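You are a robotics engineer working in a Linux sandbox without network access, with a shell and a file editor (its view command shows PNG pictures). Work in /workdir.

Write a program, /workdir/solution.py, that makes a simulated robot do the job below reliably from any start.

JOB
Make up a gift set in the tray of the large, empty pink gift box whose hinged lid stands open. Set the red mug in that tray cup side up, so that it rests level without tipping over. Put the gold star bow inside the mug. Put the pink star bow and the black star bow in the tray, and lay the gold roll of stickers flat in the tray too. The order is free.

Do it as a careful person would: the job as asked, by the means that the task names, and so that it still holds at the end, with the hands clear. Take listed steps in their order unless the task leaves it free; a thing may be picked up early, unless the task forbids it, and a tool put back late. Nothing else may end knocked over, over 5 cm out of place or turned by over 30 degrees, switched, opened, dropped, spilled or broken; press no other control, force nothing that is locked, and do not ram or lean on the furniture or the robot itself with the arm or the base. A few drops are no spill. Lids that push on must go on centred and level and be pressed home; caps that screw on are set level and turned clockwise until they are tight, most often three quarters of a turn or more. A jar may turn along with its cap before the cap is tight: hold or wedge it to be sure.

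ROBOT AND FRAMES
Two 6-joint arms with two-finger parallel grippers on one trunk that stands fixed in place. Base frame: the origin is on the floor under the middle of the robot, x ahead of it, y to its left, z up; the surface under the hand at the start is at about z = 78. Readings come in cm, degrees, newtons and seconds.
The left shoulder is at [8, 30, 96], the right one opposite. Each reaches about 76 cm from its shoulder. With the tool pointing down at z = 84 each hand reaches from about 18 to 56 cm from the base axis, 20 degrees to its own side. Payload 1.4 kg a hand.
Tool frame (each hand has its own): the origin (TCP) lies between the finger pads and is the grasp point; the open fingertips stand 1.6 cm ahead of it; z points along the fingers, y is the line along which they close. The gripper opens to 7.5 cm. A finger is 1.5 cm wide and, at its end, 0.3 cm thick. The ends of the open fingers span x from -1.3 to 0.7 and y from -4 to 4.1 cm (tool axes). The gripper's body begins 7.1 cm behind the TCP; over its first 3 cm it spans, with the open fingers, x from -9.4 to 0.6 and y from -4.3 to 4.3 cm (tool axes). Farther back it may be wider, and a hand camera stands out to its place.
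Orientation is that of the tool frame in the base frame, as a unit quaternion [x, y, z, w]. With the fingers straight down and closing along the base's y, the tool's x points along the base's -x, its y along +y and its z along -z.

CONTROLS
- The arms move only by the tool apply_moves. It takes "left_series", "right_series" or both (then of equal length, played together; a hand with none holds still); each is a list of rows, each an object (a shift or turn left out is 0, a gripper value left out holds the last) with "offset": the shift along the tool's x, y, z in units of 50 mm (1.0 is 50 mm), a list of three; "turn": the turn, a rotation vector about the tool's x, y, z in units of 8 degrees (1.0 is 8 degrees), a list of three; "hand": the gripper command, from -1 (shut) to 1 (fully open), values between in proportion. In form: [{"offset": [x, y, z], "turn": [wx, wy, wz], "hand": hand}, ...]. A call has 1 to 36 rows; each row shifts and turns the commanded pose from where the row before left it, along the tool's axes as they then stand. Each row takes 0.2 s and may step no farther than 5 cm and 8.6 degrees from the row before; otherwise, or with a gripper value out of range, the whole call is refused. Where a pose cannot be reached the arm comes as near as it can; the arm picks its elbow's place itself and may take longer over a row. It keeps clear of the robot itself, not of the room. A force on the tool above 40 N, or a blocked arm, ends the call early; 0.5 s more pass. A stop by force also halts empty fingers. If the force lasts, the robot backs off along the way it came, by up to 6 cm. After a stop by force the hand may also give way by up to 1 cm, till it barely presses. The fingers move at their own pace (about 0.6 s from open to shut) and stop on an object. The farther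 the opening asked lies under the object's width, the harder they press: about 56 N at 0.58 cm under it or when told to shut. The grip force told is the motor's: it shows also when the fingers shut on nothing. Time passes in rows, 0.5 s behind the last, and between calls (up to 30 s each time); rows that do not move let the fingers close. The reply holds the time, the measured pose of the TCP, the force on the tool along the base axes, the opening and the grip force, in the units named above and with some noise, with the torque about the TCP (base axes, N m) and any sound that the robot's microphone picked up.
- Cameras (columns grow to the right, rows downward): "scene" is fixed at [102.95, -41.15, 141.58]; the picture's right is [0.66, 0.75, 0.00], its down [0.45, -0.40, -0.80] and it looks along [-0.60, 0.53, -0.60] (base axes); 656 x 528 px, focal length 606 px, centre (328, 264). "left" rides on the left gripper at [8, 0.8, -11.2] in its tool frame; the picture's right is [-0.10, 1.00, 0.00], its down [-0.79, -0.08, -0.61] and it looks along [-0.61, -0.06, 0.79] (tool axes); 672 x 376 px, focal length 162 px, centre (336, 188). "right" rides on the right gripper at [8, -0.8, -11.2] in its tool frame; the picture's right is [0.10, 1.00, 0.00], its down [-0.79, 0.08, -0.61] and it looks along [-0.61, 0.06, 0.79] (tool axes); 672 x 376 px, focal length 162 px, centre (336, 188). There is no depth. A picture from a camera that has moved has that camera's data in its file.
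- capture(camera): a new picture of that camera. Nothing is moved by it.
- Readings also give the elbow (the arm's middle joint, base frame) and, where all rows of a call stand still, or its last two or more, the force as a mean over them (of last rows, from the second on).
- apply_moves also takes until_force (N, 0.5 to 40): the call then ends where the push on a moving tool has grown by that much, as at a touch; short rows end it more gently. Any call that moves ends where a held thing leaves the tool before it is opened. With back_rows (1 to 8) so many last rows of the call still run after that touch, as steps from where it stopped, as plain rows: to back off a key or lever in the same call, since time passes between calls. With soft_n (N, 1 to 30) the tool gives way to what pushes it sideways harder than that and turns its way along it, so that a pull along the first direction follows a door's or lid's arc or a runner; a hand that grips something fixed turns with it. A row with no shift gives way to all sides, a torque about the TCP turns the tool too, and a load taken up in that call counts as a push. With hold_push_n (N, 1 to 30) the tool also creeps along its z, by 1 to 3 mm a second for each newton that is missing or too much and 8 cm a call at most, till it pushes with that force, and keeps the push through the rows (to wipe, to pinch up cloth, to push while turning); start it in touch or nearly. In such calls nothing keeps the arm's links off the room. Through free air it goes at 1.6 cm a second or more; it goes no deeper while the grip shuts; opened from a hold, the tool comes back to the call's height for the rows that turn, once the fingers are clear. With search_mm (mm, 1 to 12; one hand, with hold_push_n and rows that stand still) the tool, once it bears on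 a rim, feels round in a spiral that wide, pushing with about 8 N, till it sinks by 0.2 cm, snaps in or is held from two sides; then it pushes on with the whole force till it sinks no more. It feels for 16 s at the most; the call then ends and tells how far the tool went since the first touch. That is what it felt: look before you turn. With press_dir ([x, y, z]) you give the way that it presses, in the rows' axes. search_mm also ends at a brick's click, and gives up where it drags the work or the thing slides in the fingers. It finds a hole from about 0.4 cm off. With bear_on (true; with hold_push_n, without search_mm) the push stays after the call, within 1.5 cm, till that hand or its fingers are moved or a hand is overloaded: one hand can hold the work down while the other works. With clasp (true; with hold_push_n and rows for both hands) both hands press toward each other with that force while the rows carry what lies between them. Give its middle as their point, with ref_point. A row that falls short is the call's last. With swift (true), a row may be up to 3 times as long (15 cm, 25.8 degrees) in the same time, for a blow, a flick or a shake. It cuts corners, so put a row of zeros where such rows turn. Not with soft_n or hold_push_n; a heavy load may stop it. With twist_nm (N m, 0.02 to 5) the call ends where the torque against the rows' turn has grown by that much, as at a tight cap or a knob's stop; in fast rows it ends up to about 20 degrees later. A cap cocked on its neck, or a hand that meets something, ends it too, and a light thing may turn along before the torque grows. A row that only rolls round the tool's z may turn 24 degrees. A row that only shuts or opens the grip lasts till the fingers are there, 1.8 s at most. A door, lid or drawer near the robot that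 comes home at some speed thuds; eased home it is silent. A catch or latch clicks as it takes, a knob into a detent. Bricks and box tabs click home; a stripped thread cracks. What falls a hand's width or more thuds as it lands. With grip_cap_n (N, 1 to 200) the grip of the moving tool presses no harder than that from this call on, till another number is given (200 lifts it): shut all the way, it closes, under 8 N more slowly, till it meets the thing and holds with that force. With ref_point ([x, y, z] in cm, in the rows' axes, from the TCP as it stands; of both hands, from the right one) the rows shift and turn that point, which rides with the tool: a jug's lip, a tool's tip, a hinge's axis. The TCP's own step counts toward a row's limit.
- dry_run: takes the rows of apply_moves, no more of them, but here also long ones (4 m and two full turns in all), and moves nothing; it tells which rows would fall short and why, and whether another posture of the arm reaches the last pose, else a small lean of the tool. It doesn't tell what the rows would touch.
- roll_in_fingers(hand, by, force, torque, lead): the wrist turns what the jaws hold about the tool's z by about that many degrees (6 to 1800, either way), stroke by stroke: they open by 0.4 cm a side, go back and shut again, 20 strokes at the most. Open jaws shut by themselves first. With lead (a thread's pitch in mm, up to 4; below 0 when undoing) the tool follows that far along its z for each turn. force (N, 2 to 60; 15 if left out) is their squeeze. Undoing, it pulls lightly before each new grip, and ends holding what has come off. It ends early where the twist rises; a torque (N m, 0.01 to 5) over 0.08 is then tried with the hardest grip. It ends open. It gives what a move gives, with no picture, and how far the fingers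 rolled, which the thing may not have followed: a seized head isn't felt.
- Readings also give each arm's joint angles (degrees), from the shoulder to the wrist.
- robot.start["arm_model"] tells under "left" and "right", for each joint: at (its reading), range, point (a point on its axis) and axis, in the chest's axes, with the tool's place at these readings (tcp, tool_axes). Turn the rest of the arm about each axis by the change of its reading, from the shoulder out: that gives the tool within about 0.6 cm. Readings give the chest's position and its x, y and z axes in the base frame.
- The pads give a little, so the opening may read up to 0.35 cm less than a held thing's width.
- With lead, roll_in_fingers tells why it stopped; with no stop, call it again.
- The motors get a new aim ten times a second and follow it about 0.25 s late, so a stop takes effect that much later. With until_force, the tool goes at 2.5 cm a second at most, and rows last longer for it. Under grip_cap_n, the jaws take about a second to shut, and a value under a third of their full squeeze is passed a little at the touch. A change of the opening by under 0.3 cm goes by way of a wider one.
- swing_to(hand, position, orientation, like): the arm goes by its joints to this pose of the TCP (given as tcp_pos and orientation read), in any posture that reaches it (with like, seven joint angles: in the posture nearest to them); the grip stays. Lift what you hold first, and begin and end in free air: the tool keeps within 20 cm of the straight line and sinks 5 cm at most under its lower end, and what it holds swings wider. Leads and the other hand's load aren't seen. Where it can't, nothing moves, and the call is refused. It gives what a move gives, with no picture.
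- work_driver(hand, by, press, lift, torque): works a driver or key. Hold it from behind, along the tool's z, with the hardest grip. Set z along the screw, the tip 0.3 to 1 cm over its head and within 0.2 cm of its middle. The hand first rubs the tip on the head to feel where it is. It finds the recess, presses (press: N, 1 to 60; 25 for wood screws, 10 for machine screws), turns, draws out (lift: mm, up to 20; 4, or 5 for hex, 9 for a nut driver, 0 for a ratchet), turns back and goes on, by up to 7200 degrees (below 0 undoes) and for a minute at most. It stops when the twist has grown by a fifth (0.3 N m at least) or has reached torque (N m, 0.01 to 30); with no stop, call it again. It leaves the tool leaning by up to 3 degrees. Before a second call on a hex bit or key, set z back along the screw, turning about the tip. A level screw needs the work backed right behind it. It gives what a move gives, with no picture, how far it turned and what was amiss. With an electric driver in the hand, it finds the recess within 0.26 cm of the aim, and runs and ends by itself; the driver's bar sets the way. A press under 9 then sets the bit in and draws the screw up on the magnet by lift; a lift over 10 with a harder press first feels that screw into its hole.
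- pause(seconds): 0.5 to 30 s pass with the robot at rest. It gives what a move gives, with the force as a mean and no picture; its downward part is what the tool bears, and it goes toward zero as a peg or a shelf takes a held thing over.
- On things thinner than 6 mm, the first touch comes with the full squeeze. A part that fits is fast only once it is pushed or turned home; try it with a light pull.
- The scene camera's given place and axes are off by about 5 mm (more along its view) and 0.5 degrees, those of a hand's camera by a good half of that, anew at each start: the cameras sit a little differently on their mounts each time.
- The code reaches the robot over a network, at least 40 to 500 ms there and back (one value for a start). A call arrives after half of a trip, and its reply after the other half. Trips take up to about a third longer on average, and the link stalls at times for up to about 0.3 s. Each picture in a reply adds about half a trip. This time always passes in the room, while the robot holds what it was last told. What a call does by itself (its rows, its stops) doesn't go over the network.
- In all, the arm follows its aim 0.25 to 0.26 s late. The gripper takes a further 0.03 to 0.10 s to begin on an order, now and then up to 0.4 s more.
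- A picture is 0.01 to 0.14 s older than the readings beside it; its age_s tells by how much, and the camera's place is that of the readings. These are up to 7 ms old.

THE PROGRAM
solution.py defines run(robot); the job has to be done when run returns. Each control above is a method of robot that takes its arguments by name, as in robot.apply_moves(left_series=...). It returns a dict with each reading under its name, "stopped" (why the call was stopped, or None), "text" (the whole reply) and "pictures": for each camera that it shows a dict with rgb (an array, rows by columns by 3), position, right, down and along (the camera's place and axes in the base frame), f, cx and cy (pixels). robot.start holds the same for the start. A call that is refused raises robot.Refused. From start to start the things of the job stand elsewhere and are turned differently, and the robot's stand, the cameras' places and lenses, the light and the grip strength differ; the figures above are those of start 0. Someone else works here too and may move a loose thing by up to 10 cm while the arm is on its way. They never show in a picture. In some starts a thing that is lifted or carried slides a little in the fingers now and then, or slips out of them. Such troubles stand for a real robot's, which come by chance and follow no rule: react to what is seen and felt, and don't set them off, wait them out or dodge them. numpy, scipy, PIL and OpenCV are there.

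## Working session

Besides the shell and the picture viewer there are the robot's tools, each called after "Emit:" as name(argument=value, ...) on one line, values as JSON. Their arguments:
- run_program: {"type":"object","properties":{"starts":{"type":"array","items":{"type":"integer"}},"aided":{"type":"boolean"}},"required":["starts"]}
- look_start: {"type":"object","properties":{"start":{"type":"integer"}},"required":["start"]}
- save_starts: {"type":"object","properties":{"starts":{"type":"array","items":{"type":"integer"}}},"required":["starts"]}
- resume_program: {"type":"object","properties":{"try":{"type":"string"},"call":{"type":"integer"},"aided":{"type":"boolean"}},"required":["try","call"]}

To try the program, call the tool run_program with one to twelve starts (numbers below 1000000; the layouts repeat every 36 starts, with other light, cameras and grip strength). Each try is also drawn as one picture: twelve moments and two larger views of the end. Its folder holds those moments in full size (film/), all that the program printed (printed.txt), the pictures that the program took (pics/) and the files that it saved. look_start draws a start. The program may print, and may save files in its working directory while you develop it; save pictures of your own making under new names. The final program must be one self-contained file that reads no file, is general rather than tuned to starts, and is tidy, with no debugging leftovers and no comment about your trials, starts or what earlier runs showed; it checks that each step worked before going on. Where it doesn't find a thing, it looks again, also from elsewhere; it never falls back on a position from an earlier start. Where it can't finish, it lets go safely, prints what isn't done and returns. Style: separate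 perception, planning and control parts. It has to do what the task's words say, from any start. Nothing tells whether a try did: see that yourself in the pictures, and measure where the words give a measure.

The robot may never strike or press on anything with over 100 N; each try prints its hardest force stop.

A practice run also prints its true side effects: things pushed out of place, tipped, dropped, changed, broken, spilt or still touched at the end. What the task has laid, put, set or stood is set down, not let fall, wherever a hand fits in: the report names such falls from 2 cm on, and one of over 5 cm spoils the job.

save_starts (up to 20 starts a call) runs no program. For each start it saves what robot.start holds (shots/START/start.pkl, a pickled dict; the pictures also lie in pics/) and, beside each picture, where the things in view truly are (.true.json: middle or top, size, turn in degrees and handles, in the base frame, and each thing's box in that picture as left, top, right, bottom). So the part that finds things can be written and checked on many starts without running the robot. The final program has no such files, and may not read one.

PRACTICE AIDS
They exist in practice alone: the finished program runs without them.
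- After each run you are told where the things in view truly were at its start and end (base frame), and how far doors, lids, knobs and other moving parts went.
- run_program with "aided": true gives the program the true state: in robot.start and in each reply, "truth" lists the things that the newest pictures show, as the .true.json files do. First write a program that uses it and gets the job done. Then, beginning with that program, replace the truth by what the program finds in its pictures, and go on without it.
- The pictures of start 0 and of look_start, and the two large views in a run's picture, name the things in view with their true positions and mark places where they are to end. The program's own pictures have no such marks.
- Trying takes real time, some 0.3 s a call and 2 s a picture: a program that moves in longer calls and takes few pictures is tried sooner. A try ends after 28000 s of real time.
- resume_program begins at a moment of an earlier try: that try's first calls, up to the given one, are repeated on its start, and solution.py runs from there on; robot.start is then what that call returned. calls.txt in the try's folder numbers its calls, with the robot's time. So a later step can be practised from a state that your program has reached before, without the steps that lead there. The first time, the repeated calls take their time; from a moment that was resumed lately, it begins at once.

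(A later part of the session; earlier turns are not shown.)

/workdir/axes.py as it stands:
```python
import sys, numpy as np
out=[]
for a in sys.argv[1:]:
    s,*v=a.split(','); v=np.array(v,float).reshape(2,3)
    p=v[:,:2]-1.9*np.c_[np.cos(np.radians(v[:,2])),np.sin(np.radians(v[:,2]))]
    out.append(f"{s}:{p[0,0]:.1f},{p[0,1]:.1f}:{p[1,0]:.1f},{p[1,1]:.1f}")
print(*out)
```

Emit:
run_program(starts=[1088,1124,1160,1196,1122,1112,1105,1109,1111,1117])

```text
start 1088: the program ran to its end; ended at 390 s after 212 calls; force stops 0; side effects: none; picture: runs/069_start1088/film.png
truly, at the start (base frame, cm): mug middle [52.1, 15.5, 82.7], turned -65.0 degrees; pink large magnetic gift box tray top [62.0, -14.0, 78.2], turned -92.0 degrees; star bow middle [29.6, 29.4, 78.9], turned -9.0 degrees; star bow middle [30.2, 12.8, 78.9], turned -113.0 degrees; star bow middle [18.8, 14.3, 78.9], turned -105.0 degrees; seal sticker roll middle [29.9, -23.7, 79.5], turned -167.0 degrees; cord offcut middle [31.9, -32.0, 78.2]; black rag middle [32.4, -8.0, 78.2]; ribbon spool middle [53.0, 54.0, 79.4], turned -164.0 degrees; large magnetic gift box middle [62.0, -14.0, 81.5], turned -92.0 degrees; gold magnetic gift box ribbon tab middle [70.8, 20.0, 79.3], turned to 0.0 degrees (shut -150.0, open 150.0); pink sliding gift box ribbon tab middle [73.4, 44.0, 80.3], turned to -0.0 degrees (shut -150.0, open 150.0); gold magnetic gift box lid middle [75.8, 20.0, 82.9], turned to -0.0 degrees (shut 0.0, open 125.0); magnetic gift box middle [77.0, 20.0, 80.5], turned -90.0 degrees; sliding gift box middle [51.0, 70.0, 80.2], turned -180.0 degrees; pink sliding gift box drawer middle [80.8, 44.0, 79.8], slid to -0.0 (shut 0.0, open 10.0)
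truly, at the end (base frame, cm): mug middle [58.7, -4.4, 83.0], turned -57.0 degrees; pink large magnetic gift box tray top [62.0, -14.0, 78.2], turned -92.0 degrees; star bow middle [58.0, -2.8, 79.9], turned 28.0 degrees; star bow middle [67.0, -14.6, 79.2], turned -140.0 degrees; star bow middle [55.7, -23.4, 79.2], turned 146.0 degrees; seal sticker roll middle [55.0, -13.5, 79.8], turned 138.0 degrees; ribbon spool middle [53.0, 54.0, 79.4], turned -164.0 degrees; cord offcut middle [31.9, -32.0, 78.2]
truly, parts that move: gold magnetic gift box ribbon tab turns from -150 (shut) to 150 (open) degrees: 0 at the start, 0 to 0 on the way, 0 at the end; pink sliding gift box ribbon tab turns from -150 (shut) to 150 (open) degrees: -0 at the start, -0 to -0 on the way, -0 at the end; gold magnetic gift box lid turns from 0 (shut) to 125 (open) degrees: -0 at the start, -0 to -0 on the way, -0 at the end; pink sliding gift box drawer slides from 0 (shut) to 100 (open) mm: -0 at the start, -0 to -0 on the way, -0 at the end; pink magnetic gift box ribbon tab turns from -150 (shut) to 150 (open) degrees: 0 at the start, 0 to 0 on the way, 0 at the end; pink magnetic gift box lid turns from 0 (shut) to 125 (open) degrees: -0 at the start, -0 to -0 on the way, -0 at the end; pink large magnetic gift box lid turns from 0 (shut) to 125 (open) degrees: 125 at the start, 125 to 125 on the way, 125 at the end; pink large magnetic gift box ribbon tab turns from -150 (shut) to 150 (open) degrees: -124.6 at the start, -124.6 to -124.6 on the way, -124.6 at the end
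The gift set is made up.

start 1124: the program ran to its end; ended at 439 s after 306 calls; force stops 0; side effects: none; picture: runs/069_start1124/film.png
truly, at the start (base frame, cm): mug middle [52.1, 15.5, 82.7], turned -65.0 degrees; pink large magnetic gift box tray top [62.0, -14.0, 78.2], turned -92.0 degrees; star bow middle [29.6, 29.4, 78.9], turned -9.0 degrees; star bow middle [30.2, 12.8, 78.9], turned -113.0 degrees; star bow middle [18.8, 14.3, 78.9], turned -105.0 degrees; seal sticker roll middle [29.9, -23.7, 79.5], turned -167.0 degrees; cord offcut middle [31.9, -32.0, 78.2]; black rag middle [32.4, -8.0, 78.2]; ribbon spool middle [53.0, 54.0, 79.4], turned -164.0 degrees; large magnetic gift box middle [62.0, -14.0, 81.5], turned -92.0 degrees; gold magnetic gift box ribbon tab middle [70.8, 20.0, 79.3], turned to 0.0 degrees (shut -150.0, open 150.0); pink sliding gift box ribbon tab middle [73.4, 44.0, 80.3], turned to -0.0 degrees (shut -150.0, open 150.0); gold magnetic gift box lid middle [75.8, 20.0, 82.9], turned to -0.0 degrees (shut 0.0, open 125.0); magnetic gift box middle [77.0, 20.0, 80.5], turned -90.0 degrees; sliding gift box middle [51.0, 70.0, 80.2], turned -180.0 degrees; pink sliding gift box drawer middle [80.8, 44.0, 79.8], slid to -0.0 (shut 0.0, open 10.0)
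truly, at the end (base frame, cm): mug middle [57.4, -4.2, 83.0], turned -37.0 degrees; pink large magnetic gift box tray top [62.0, -14.0, 78.2], turned -92.0 degrees; star bow middle [70.5, -22.2, 79.2], turned -150.0 degrees; star bow middle [57.5, -23.3, 79.2], turned 146.0 degrees; seal sticker roll middle [56.4, -13.9, 79.8], turned -156.0 degrees; ribbon spool middle [53.0, 54.0, 79.4], turned -164.0 degrees; cord offcut middle [31.9, -32.0, 78.2]
truly, parts that move: gold magnetic gift box ribbon tab turns from -150 (shut) to 150 (open) degrees: 0 at the start, 0 to 0 on the way, 0 at the end; pink sliding gift box ribbon tab turns from -150 (shut) to 150 (open) degrees: -0 at the start, -0 to -0 on the way, -0 at the end; gold magnetic gift box lid turns from 0 (shut) to 125 (open) degrees: -0 at the start, -0 to -0 on the way, -0 at the end; pink sliding gift box drawer slides from 0 (shut) to 100 (open) mm: -0 at the start, -0 to -0 on the way, -0 at the end; pink magnetic gift box ribbon tab turns from -150 (shut) to 150 (open) degrees: 0 at the start, 0 to 0 on the way, 0 at the end; pink magnetic gift box lid turns from 0 (shut) to 125 (open) degrees: -0 at the start, -0 to -0 on the way, -0 at the end; pink large magnetic gift box lid turns from 0 (shut) to 125 (open) degrees: 125 at the start, 125 to 125 on the way, 125 at the end; pink large magnetic gift box ribbon tab turns from -150 (shut) to 150 (open) degrees: -124.6 at the start, -124.6 to -124.6 on the way, -124.6 at the end
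Setback: the gold roll of stickers is not where it was
Setback: the fingers met something over the black star bow
Setback: the fingers met something over the black star bow
Setback: the fingers met something over the black star bow
Setback: the fingers met something over the black star bow
The gift set is made up.

start 1160: the program ran to its end; ended at 286 s after 198 calls; force stops 0; side effects: none; picture: runs/069_start1160/film.png
truly, at the start (base frame, cm): mug middle [52.1, 15.5, 82.7], turned -65.0 degrees; pink large magnetic gift box tray top [62.0, -14.0, 78.2], turned -92.0 degrees; star bow middle [29.6, 29.4, 78.9], turned -9.0 degrees; star bow middle [30.2, 12.8, 78.9], turned -113.0 degrees; star bow middle [18.8, 14.3, 78.9], turned -105.0 degrees; seal sticker roll middle [29.9, -23.7, 79.5], turned -167.0 degrees; cord offcut middle [31.9, -32.0, 78.2]; black rag middle [32.4, -8.0, 78.2]; ribbon spool middle [53.0, 54.0, 79.4], turned -164.0 degrees; large magnetic gift box middle [62.0, -14.0, 81.5], turned -92.0 degrees; gold magnetic gift box ribbon tab middle [70.8, 20.0, 79.3], turned to 0.0 degrees (shut -150.0, open 150.0); pink sliding gift box ribbon tab middle [73.4, 44.0, 80.3], turned to -0.0 degrees (shut -150.0, open 150.0); gold magnetic gift box lid middle [75.8, 20.0, 82.9], turned to -0.0 degrees (shut 0.0, open 125.0); magnetic gift box middle [77.0, 20.0, 80.5], turned -90.0 degrees; sliding gift box middle [51.0, 70.0, 80.2], turned -180.0 degrees; pink sliding gift box drawer middle [80.8, 44.0, 79.8], slid to -0.0 (shut 0.0, open 10.0)
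truly, at the end (base frame, cm): mug middle [57.3, -4.0, 83.0], turned -34.0 degrees; pink large magnetic gift box tray top [62.0, -14.0, 78.2], turned -92.0 degrees; star bow middle [56.2, -2.6, 79.9], turned 9.0 degrees; star bow middle [66.7, -14.9, 79.2], turned -138.0 degrees; star bow middle [56.0, -23.2, 79.2], turned 120.0 degrees; seal sticker roll middle [55.1, -13.5, 79.8], turned 139.0 degrees; ribbon spool middle [53.0, 54.0, 79.4], turned -164.0 degrees; cord offcut middle [31.9, -32.0, 78.2]
truly, parts that move: gold magnetic gift box ribbon tab turns from -150 (shut) to 150 (open) degrees: 0 at the start, 0 to 0 on the way, 0 at the end; pink sliding gift box ribbon tab turns from -150 (shut) to 150 (open) degrees: -0 at the start, -0 to -0 on the way, -0 at the end; gold magnetic gift box lid turns from 0 (shut) to 125 (open) degrees: -0 at the start, -0 to -0 on the way, -0 at the end; pink sliding gift box drawer slides from 0 (shut) to 100 (open) mm: -0 at the start, -0 to -0 on the way, -0 at the end; pink large magnetic gift box lid turns from 0 (shut) to 125 (open) degrees: 125 at the start, 125 to 125 on the way, 125 at the end; pink magnetic gift box lid turns from 0 (shut) to 125 (open) degrees: -0 at the start, -0 to -0 on the way, -0 at the end; pink large magnetic gift box ribbon tab turns from -150 (shut) to 150 (open) degrees: -124.6 at the start, -124.6 to -124.6 on the way, -124.6 at the end
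The gift set is made up.

start 1196: the program ran to its end; ended at 350 s after 212 calls; force stops 0; side effects: none; picture: runs/069_start1196/film.png
truly, at the start (base frame, cm): mug middle [52.1, 15.5, 82.7], turned -65.0 degrees; pink large magnetic gift box tray top [62.0, -14.0, 78.2], turned -92.0 degrees; star bow middle [29.6, 29.4, 78.9], turned -9.0 degrees; star bow middle [30.2, 12.8, 78.9], turned -113.0 degrees; star bow middle [18.8, 14.3, 78.9], turned -105.0 degrees; seal sticker roll middle [29.9, -23.7, 79.5], turned -167.0 degrees; cord offcut middle [31.9, -32.0, 78.2]; black rag middle [32.4, -8.0, 78.2]; ribbon spool middle [53.0, 54.0, 79.4], turned -164.0 degrees; large magnetic gift box middle [62.0, -14.0, 81.5], turned -92.0 degrees; gold magnetic gift box ribbon tab middle [70.8, 20.0, 79.3], turned to 0.0 degrees (shut -150.0, open 150.0); pink sliding gift box ribbon tab middle [73.4, 44.0, 80.3], turned to -0.0 degrees (shut -150.0, open 150.0); gold magnetic gift box lid middle [75.8, 20.0, 82.9], turned to -0.0 degrees (shut 0.0, open 125.0); magnetic gift box middle [77.0, 20.0, 80.5], turned -90.0 degrees; sliding gift box middle [51.0, 70.0, 80.2], turned -180.0 degrees; pink sliding gift box drawer middle [80.8, 44.0, 79.8], slid to -0.0 (shut 0.0, open 10.0)
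truly, at the end (base frame, cm): mug middle [57.1, -4.1, 83.0], turned -37.0 degrees; pink large magnetic gift box tray top [62.0, -14.0, 78.2], turned -92.0 degrees; star bow middle [67.2, -16.2, 79.2], turned -120.0 degrees; star bow middle [56.2, -23.3, 79.2], turned 166.0 degrees; seal sticker roll middle [55.1, -13.5, 79.8], turned 158.0 degrees; ribbon spool middle [53.0, 54.0, 79.4], turned -164.0 degrees; sliding gift box middle [51.0, 70.0, 80.2], turned -180.0 degrees; cord offcut middle [31.9, -32.0, 78.2]; pink magnetic gift box lid middle [69.6, 68.0, 83.9], turned to -0.0 degrees (shut 0.0, open 125.0)
truly, parts that move: gold magnetic gift box ribbon tab turns from -150 (shut) to 150 (open) degrees: 0 at the start, 0 to 0 on the way, 0 at the end; pink sliding gift box ribbon tab turns from -150 (shut) to 150 (open) degrees: -0 at the start, -0 to -0 on the way, -0 at the end; gold magnetic gift box lid turns from 0 (shut) to 125 (open) degrees: -0 at the start, -0 to -0 on the way, -0 at the end; pink sliding gift box drawer slides from 0 (shut) to 100 (open) mm: -0 at the start, -0 to -0 on the way, -0 at the end; pink large magnetic gift box lid turns from 0 (shut) to 125 (open) degrees: 125 at the start, 125 to 125 on the way, 125 at the end; pink magnetic gift box lid turns from 0 (shut) to 125 (open) degrees: -0 at the start, -0 to -0 on the way, -0 at the end; pink large magnetic gift box ribbon tab turns from -150 (shut) to 150 (open) degrees: -124.6 at the start, -124.6 to -124.6 on the way, -124.6 at the end; pink magnetic gift box ribbon tab turns from -150 (shut) to 150 (open) degrees: 0 at the start, 0 to 0 on the way, 0 at the end
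The gift set is made up.

start 1122: the program ran to its end; ended at 347 s after 246 calls; force stops 0; side effects: none; picture: runs/069_start1122/film.png
truly, at the start (base frame, cm): mug middle [57.4, 20.8, 82.7], turned 98.0 degrees; pink large magnetic gift box tray top [67.0, -14.0, 78.2], turned -92.0 degrees; star bow middle [37.9, 36.8, 78.9], turned 97.0 degrees; star bow middle [47.1, 4.7, 78.9], turned 83.0 degrees; star bow middle [22.6, 24.6, 79.0], turned -58.0 degrees; seal sticker roll middle [26.3, -24.4, 79.5], turned -122.0 degrees; cord offcut middle [36.9, -32.0, 78.2]; black rag middle [37.4, -8.0, 78.2]; ribbon spool middle [58.0, 54.0, 79.4], turned -164.0 degrees; large magnetic gift box middle [67.0, -14.0, 81.5], turned -92.0 degrees; gold magnetic gift box ribbon tab middle [75.8, 20.0, 79.3], turned to 0.0 degrees (shut -150.0, open 150.0); gold magnetic gift box lid middle [80.8, 20.0, 82.9], turned to -0.0 degrees (shut 0.0, open 125.0); sliding gift box middle [56.0, 70.0, 80.2], turned -180.0 degrees; magnetic gift box middle [82.0, 20.0, 80.5], turned -90.0 degrees
truly, at the end (base frame, cm): mug middle [69.6, -19.6, 83.0], turned -6.0 degrees; pink large magnetic gift box tray top [67.0, -14.0, 78.2], turned -92.0 degrees; star bow middle [62.2, -4.8, 79.2], turned 46.0 degrees; star bow middle [60.9, -13.2, 79.2], turned -158.0 degrees; seal sticker roll middle [59.6, -22.4, 79.8], turned -85.0 degrees; cord offcut middle [36.9, -32.0, 78.2]; sliding gift box middle [56.0, 70.0, 80.2], turned -180.0 degrees; ribbon spool middle [58.0, 54.0, 79.4], turned -164.0 degrees; pink magnetic gift box lid middle [74.6, 68.0, 83.9], turned to -0.0 degrees (shut 0.0, open 125.0)
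truly, parts that move: gold magnetic gift box ribbon tab turns from -150 (shut) to 150 (open) degrees: 0 at the start, 0 to 0 on the way, 0 at the end; gold magnetic gift box lid turns from 0 (shut) to 125 (open) degrees: -0 at the start, -0 to -0 on the way, -0 at the end; pink magnetic gift box ribbon tab turns from -150 (shut) to 150 (open) degrees: 0 at the start, 0 to 0 on the way, 0 at the end; pink sliding gift box ribbon tab turns from -150 (shut) to 150 (open) degrees: -0 at the start, -0 to -0 on the way, -0 at the end; pink sliding gift box drawer slides from 0 (shut) to 100 (open) mm: -0 at the start, -0 to -0 on the way, -0 at the end; pink large magnetic gift box lid turns from 0 (shut) to 125 (open) degrees: 125 at the start, 125 to 125 on the way, 125 at the end; pink magnetic gift box lid turns from 0 (shut) to 125 (open) degrees: -0 at the start, -0 to -0 on the way, -0 at the end; pink large magnetic gift box ribbon tab turns from -150 (shut) to 150 (open) degrees: -124.6 at the start, -124.6 to -124.6 on the way, -124.6 at the end
The gift set is made up.

start 1112: the program ran to its end; ended at 302 s after 191 calls; force stops 0; side effects: none; picture: runs/069_start1112/film.png
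truly, at the start (base frame, cm): mug middle [57.1, 31.2, 82.7], turned 179.0 degrees; pink large magnetic gift box tray top [67.0, -4.0, 78.2], turned -92.0 degrees; star bow middle [44.2, 31.6, 78.9], turned 54.0 degrees; star bow middle [34.2, 32.5, 78.9], turned 16.0 degrees; star bow middle [22.7, 17.0, 78.9], turned -23.0 degrees; seal sticker roll middle [48.9, -16.2, 79.5], turned 96.0 degrees; cord offcut middle [36.9, -22.0, 78.2]; ribbon spool middle [58.0, 64.0, 79.4], turned -164.0 degrees; black rag middle [37.4, 2.0, 78.2]; sliding gift box middle [56.0, 80.0, 80.2], turned -180.0 degrees; large magnetic gift box middle [67.0, -4.0, 81.5], turned -92.0 degrees
truly, at the end (base frame, cm): mug middle [61.0, -3.5, 83.0], turned 128.0 degrees; pink large magnetic gift box tray top [67.0, -4.0, 78.2], turned -92.0 degrees; star bow middle [63.6, 5.4, 79.2], turned 21.0 degrees; star bow middle [64.9, -13.3, 79.2], turned -94.0 degrees; seal sticker roll middle [71.8, -12.9, 79.8], turned 112.0 degrees; ribbon spool middle [58.0, 64.0, 79.4], turned -164.0 degrees; cord offcut middle [36.9, -22.0, 78.2]; sliding gift box middle [56.0, 80.0, 80.2], turned -180.0 degrees
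truly, parts that move: pink large magnetic gift box lid turns from 0 (shut) to 125 (open) degrees: 125 at the start, 125 to 125 on the way, 125 at the end; gold magnetic gift box lid turns from 0 (shut) to 125 (open) degrees: -0 at the start, -0 to -0 on the way, -0 at the end; pink sliding gift box ribbon tab turns from -150 (shut) to 150 (open) degrees: -0 at the start, -0 to -0 on the way, -0 at the end; pink sliding gift box drawer slides from 0 (shut) to 100 (open) mm: -0 at the start, -0 to -0 on the way, -0 at the end; gold magnetic gift box ribbon tab turns from -150 (shut) to 150 (open) degrees: 0 at the start, 0 to 0 on the way, 0 at the end; pink large magnetic gift box ribbon tab turns from -150 (shut) to 150 (open) degrees: -124.6 at the start, -124.7 to -124.6 on the way, -124.7 at the end
Setback: the black star bow is not where it was
The gift set is made up.

start 1105: the program ran to its end; ended at 319 s after 220 calls; force stops 0; side effects: none; picture: runs/069_start1105/film.png
truly, at the start (base frame, cm): mug middle [57.6, 18.4, 82.7], turned 2.0 degrees; pink large magnetic gift box tray top [67.0, -14.0, 78.2], turned -92.0 degrees; star bow middle [32.4, 34.1, 78.9], turned 40.0 degrees; star bow middle [32.1, 11.8, 78.9], turned -4.0 degrees; star bow middle [23.0, 27.9, 79.0], turned 32.0 degrees; seal sticker roll middle [35.5, -24.1, 79.5], turned -53.0 degrees; cord offcut middle [36.9, -32.0, 78.2]; black rag middle [37.4, -8.0, 78.2]; ribbon spool middle [58.0, 54.0, 79.4], turned -164.0 degrees; large magnetic gift box middle [67.0, -14.0, 81.5], turned -92.0 degrees; gold magnetic gift box ribbon tab middle [75.8, 20.0, 79.3], turned to 0.0 degrees (shut -150.0, open 150.0); pink sliding gift box ribbon tab middle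 [78.4, 44.0, 80.3], turned to -0.0 degrees (shut -150.0, open 150.0); gold magnetic gift box lid middle [80.8, 20.0, 82.9], turned to -0.0 degrees (shut 0.0, open 125.0); sliding gift box middle [56.0, 70.0, 80.2], turned -180.0 degrees; magnetic gift box middle [82.0, 20.0, 80.5], turned -90.0 degrees
truly, at the end (base frame, cm): mug middle [62.4, -3.6, 83.0], turned -8.0 degrees; pink large magnetic gift box tray top [67.0, -14.0, 78.2], turned -92.0 degrees; star bow middle [73.0, -17.7, 79.2], turned -71.0 degrees; star bow middle [63.1, -13.0, 79.2], turned -42.0 degrees; seal sticker roll middle [59.8, -22.4, 79.8], turned -55.0 degrees; cord offcut middle [36.9, -32.0, 78.2]; ribbon spool middle [58.0, 54.0, 79.4], turned -164.0 degrees; sliding gift box middle [56.0, 70.0, 80.2], turned -180.0 degrees; smoothing block middle [56.0, 87.0, 79.1], turned -100.0 degrees
truly, parts that move: gold magnetic gift box ribbon tab turns from -150 (shut) to 150 (open) degrees: 0 at the start, 0 to 0 on the way, 0 at the end; pink sliding gift box ribbon tab turns from -150 (shut) to 150 (open) degrees: -0 at the start, -0 to -0 on the way, -0 at the end; gold magnetic gift box lid turns from 0 (shut) to 125 (open) degrees: -0 at the start, -0 to -0 on the way, -0 at the end; pink sliding gift box drawer slides from 0 (shut) to 100 (open) mm: -0 at the start, -0 to -0 on the way, -0 at the end; pink large magnetic gift box lid turns from 0 (shut) to 125 (open) degrees: 125 at the start, 125 to 125 on the way, 125 at the end; pink magnetic gift box lid turns from 0 (shut) to 125 (open) degrees: -0 at the start, -0 to -0 on the way, -0 at the end; pink magnetic gift box ribbon tab turns from -150 (shut) to 150 (open) degrees: 0 at the start, 0 to 0 on the way, 0 at the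 end; pink large magnetic gift box ribbon tab turns from -150 (shut) to 150 (open) degrees: -124.6 at the start, -124.6 to -124.6 on the way, -124.6 at the end
Setback: the black star bow needs another grasp
Setback: the black star bow needs another grasp
The gift set is made up.

start 1109: the program ran to its end; ended at 305 s after 185 calls; force stops 0; side effects: none; picture: runs/069_start1109/film.png
truly, at the start (base frame, cm): mug middle [65.8, 18.1, 82.7], turned 157.0 degrees; pink large magnetic gift box tray top [67.0, -9.0, 78.2], turned -92.0 degrees; star bow middle [38.4, 43.9, 78.9], turned -132.0 degrees; star bow middle [33.4, 15.0, 78.9], turned -86.0 degrees; star bow middle [23.9, 29.3, 78.9], turned 79.0 degrees; seal sticker roll middle [26.4, -23.5, 79.5], turned -172.0 degrees; cord offcut middle [36.9, -27.0, 78.2]; black rag middle [37.4, -3.0, 78.2]; ribbon spool middle [58.0, 59.0, 79.4], turned -164.0 degrees; large magnetic gift box middle [67.0, -9.0, 81.5], turned -92.0 degrees; gold magnetic gift box ribbon tab middle [75.8, 25.0, 79.3], turned to 0.0 degrees (shut -150.0, open 150.0); gold magnetic gift box lid middle [80.8, 25.0, 82.9], turned to -0.0 degrees (shut 0.0, open 125.0); magnetic gift box middle [82.0, 25.0, 80.5], turned -90.0 degrees; pink sliding gift box ribbon tab middle [78.4, 49.0, 80.3], turned to -0.0 degrees (shut -150.0, open 150.0)
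truly, at the end (base frame, cm): mug middle [62.7, 0.8, 83.0], turned 148.0 degrees; pink large magnetic gift box tray top [67.0, -9.0, 78.2], turned -92.0 degrees; star bow middle [64.5, -0.4, 79.9], turned -177.0 degrees; star bow middle [70.2, -14.2, 79.2], turned -118.0 degrees; star bow middle [62.0, -18.4, 79.2], turned -24.0 degrees; seal sticker roll middle [61.4, -8.8, 79.8], turned 120.0 degrees; ribbon spool middle [58.0, 59.0, 79.4], turned -164.0 degrees; cord offcut middle [36.9, -27.0, 78.2]
truly, parts that move: gold magnetic gift box ribbon tab turns from -150 (shut) to 150 (open) degrees: 0 at the start, 0 to 0 on the way, 0 at the end; gold magnetic gift box lid turns from 0 (shut) to 125 (open) degrees: -0 at the start, -0 to -0 on the way, -0 at the end; pink sliding gift box ribbon tab turns from -150 (shut) to 150 (open) degrees: -0 at the start, -0 to -0 on the way, -0 at the end; pink magnetic gift box ribbon tab turns from -150 (shut) to 150 (open) degrees: 0 at the start, 0 to 0 on the way, 0 at the end; pink large magnetic gift box lid turns from 0 (shut) to 125 (open) degrees: 125 at the start, 125 to 125 on the way, 125 at the end; pink large magnetic gift box ribbon tab turns from -150 (shut) to 150 (open) degrees: -124.6 at the start, -124.6 to -124.6 on the way, -124.6 at the end; pink sliding gift box drawer slides from 0 (shut) to 100 (open) mm: -0 at the start, -0 to -0 on the way, -0 at the end
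The gift set is made up.

start 1111: the program ran to its end; ended at 244 s after 167 calls; force stops 0; side effects: none; picture: runs/069_start1111/film.png
truly, at the start (base frame, cm): mug middle [53.6, 28.3, 82.7], turned -154.0 degrees; pink large magnetic gift box tray top [62.0, -9.0, 78.2], turned -92.0 degrees; star bow middle [42.1, 16.9, 78.9], turned -80.0 degrees; star bow middle [32.3, 13.2, 78.9], turned 169.0 degrees; star bow middle [23.5, 32.7, 78.9], turned 174.0 degrees; seal sticker roll middle [29.0, -21.7, 79.5], turned 83.0 degrees; cord offcut middle [31.9, -27.0, 78.2]; ribbon spool middle [53.0, 59.0, 79.4], turned -164.0 degrees; sliding gift box middle [51.0, 75.0, 80.2], turned -180.0 degrees; black rag middle [32.4, -3.0, 78.2]; large magnetic gift box middle [62.0, -9.0, 81.5], turned -92.0 degrees; smoothing block middle [51.0, 92.0, 79.1], turned -100.0 degrees; pink magnetic gift box lid middle [69.6, 73.0, 83.9], turned to -0.0 degrees (shut 0.0, open 125.0)
truly, at the end (base frame, cm): mug middle [58.5, 0.3, 83.0], turned -165.0 degrees; pink large magnetic gift box tray top [62.0, -9.0, 78.2], turned -92.0 degrees; star bow middle [60.3, 0.8, 79.9], turned -75.0 degrees; star bow middle [57.3, -18.2, 79.2], turned 124.0 degrees; star bow middle [68.3, -17.1, 79.2], turned 92.0 degrees; seal sticker roll middle [54.9, -8.8, 79.8], turned 48.0 degrees; cord offcut middle [31.9, -27.0, 78.2]
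truly, parts that move: pink magnetic gift box lid turns from 0 (shut) to 125 (open) degrees: -0 at the start, -0 to -0 on the way, -0 at the end; gold magnetic gift box ribbon tab turns from -150 (shut) to 150 (open) degrees: 0 at the start, 0 to 0 on the way, 0 at the end; gold magnetic gift box lid turns from 0 (shut) to 125 (open) degrees: -0 at the start, -0 to -0 on the way, -0 at the end; pink sliding gift box ribbon tab turns from -150 (shut) to 150 (open) degrees: -0 at the start, -0 to -0 on the way, -0 at the end; pink sliding gift box drawer slides from 0 (shut) to 100 (open) mm: -0 at the start, -0 to -0 on the way, -0 at the end; pink large magnetic gift box lid turns from 0 (shut) to 125 (open) degrees: 125 at the start, 125 to 125 on the way, 125 at the end; pink large magnetic gift box ribbon tab turns from -150 (shut) to 150 (open) degrees: -124.6 at the start, -124.6 to -124.6 on the way, -124.6 at the end; pink magnetic gift box ribbon tab turns from -150 (shut) to 150 (open) degrees: 0 at the start, 0 to 0 on the way, 0 at the end
The gift set is made up.

start 1117: the program ran to its end; ended at 417 s after 256 calls; force stops 0; side effects: none; picture: runs/069_start1117/film.png
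truly, at the start (base frame, cm): mug middle [65.4, 11.2, 82.7], turned -117.0 degrees; pink large magnetic gift box tray top [67.0, -19.0, 78.2], turned -92.0 degrees; star bow middle [50.7, 9.7, 78.9], turned 58.0 degrees; star bow middle [37.8, 19.3, 78.9], turned -153.0 degrees; star bow middle [24.3, 23.2, 78.9], turned 90.0 degrees; seal sticker roll middle [32.5, -31.3, 79.5], turned 163.0 degrees; cord offcut middle [36.9, -37.0, 78.2]; black rag middle [37.4, -13.0, 78.2]; ribbon spool middle [58.0, 49.0, 79.4], turned -164.0 degrees; large magnetic gift box middle [67.0, -19.0, 81.5], turned -92.0 degrees; sliding gift box middle [56.0, 65.0, 80.2], turned -180.0 degrees; gold magnetic gift box ribbon tab middle [75.8, 15.0, 79.3], turned to 0.0 degrees (shut -150.0, open 150.0); pink sliding gift box ribbon tab middle [78.4, 39.0, 80.3], turned to -0.0 degrees (shut -150.0, open 150.0); gold magnetic gift box lid middle [80.8, 15.0, 82.9], turned to -0.0 degrees (shut 0.0, open 125.0); pink magnetic gift box ribbon tab middle [68.3, 63.0, 79.6], turned to 0.0 degrees (shut -150.0, open 150.0)
truly, at the end (base frame, cm): mug middle [66.1, -28.5, 83.0], turned -159.0 degrees; pink large magnetic gift box tray top [67.0, -19.0, 78.2], turned -92.0 degrees; star bow middle [62.7, -9.6, 79.2], turned -172.0 degrees; star bow middle [59.3, -27.8, 79.2], turned -38.0 degrees; seal sticker roll middle [60.0, -18.7, 79.8], turned 158.0 degrees; cord offcut middle [36.9, -37.0, 78.2]; sliding gift box middle [56.0, 65.0, 80.2], turned -180.0 degrees; ribbon spool middle [58.0, 49.0, 79.4], turned -164.0 degrees; smoothing block middle [56.0, 82.0, 79.1], turned -100.0 degrees
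truly, parts that move: gold magnetic gift box ribbon tab turns from -150 (shut) to 150 (open) degrees: 0 at the start, 0 to 0 on the way, 0 at the end; pink sliding gift box ribbon tab turns from -150 (shut) to 150 (open) degrees: -0 at the start, -0 to -0 on the way, -0 at the end; gold magnetic gift box lid turns from 0 (shut) to 125 (open) degrees: -0 at the start, -0 to -0 on the way, -0 at the end; pink magnetic gift box ribbon tab turns from -150 (shut) to 150 (open) degrees: 0 at the start, 0 to 0 on the way, 0 at the end; pink sliding gift box drawer slides from 0 (shut) to 100 (open) mm: -0 at the start, -0 to -0 on the way, -0 at the end; pink large magnetic gift box lid turns from 0 (shut) to 125 (open) degrees: 125 at the start, 125 to 125 on the way, 125 at the end; pink large magnetic gift box ribbon tab turns from -150 (shut) to 150 (open) degrees: -124.6 at the start, -124.6 to -124.6 on the way, -124.6 at the end; pink magnetic gift box lid turns from 0 (shut) to 125 (open) degrees: -0 at the start, -0 to -0 on the way, -0 at the end
Setback: the black star bow needs another grasp
Setback: the black star bow needs another grasp
The gift set is made up.
```

```bash
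cd /workdir && cmp solution.py final_v6.py && echo same && python3 inmug.py 069 $(python3 axes.py 1124,52.1,15.5,-65,57.4,-4.2,-37 1196,52.1,15.5,-65,57.1,-4.1,-37 1122,57.4,20.8,98,69.6,-19.6,-6 1112,57.1,31.2,179,61.0,-3.5,128 1105,57.6,18.4,2,62.4,-3.6,-8 1117,65.4,11.2,-117,66.1,-28.5,-159)
```

```text
same
```

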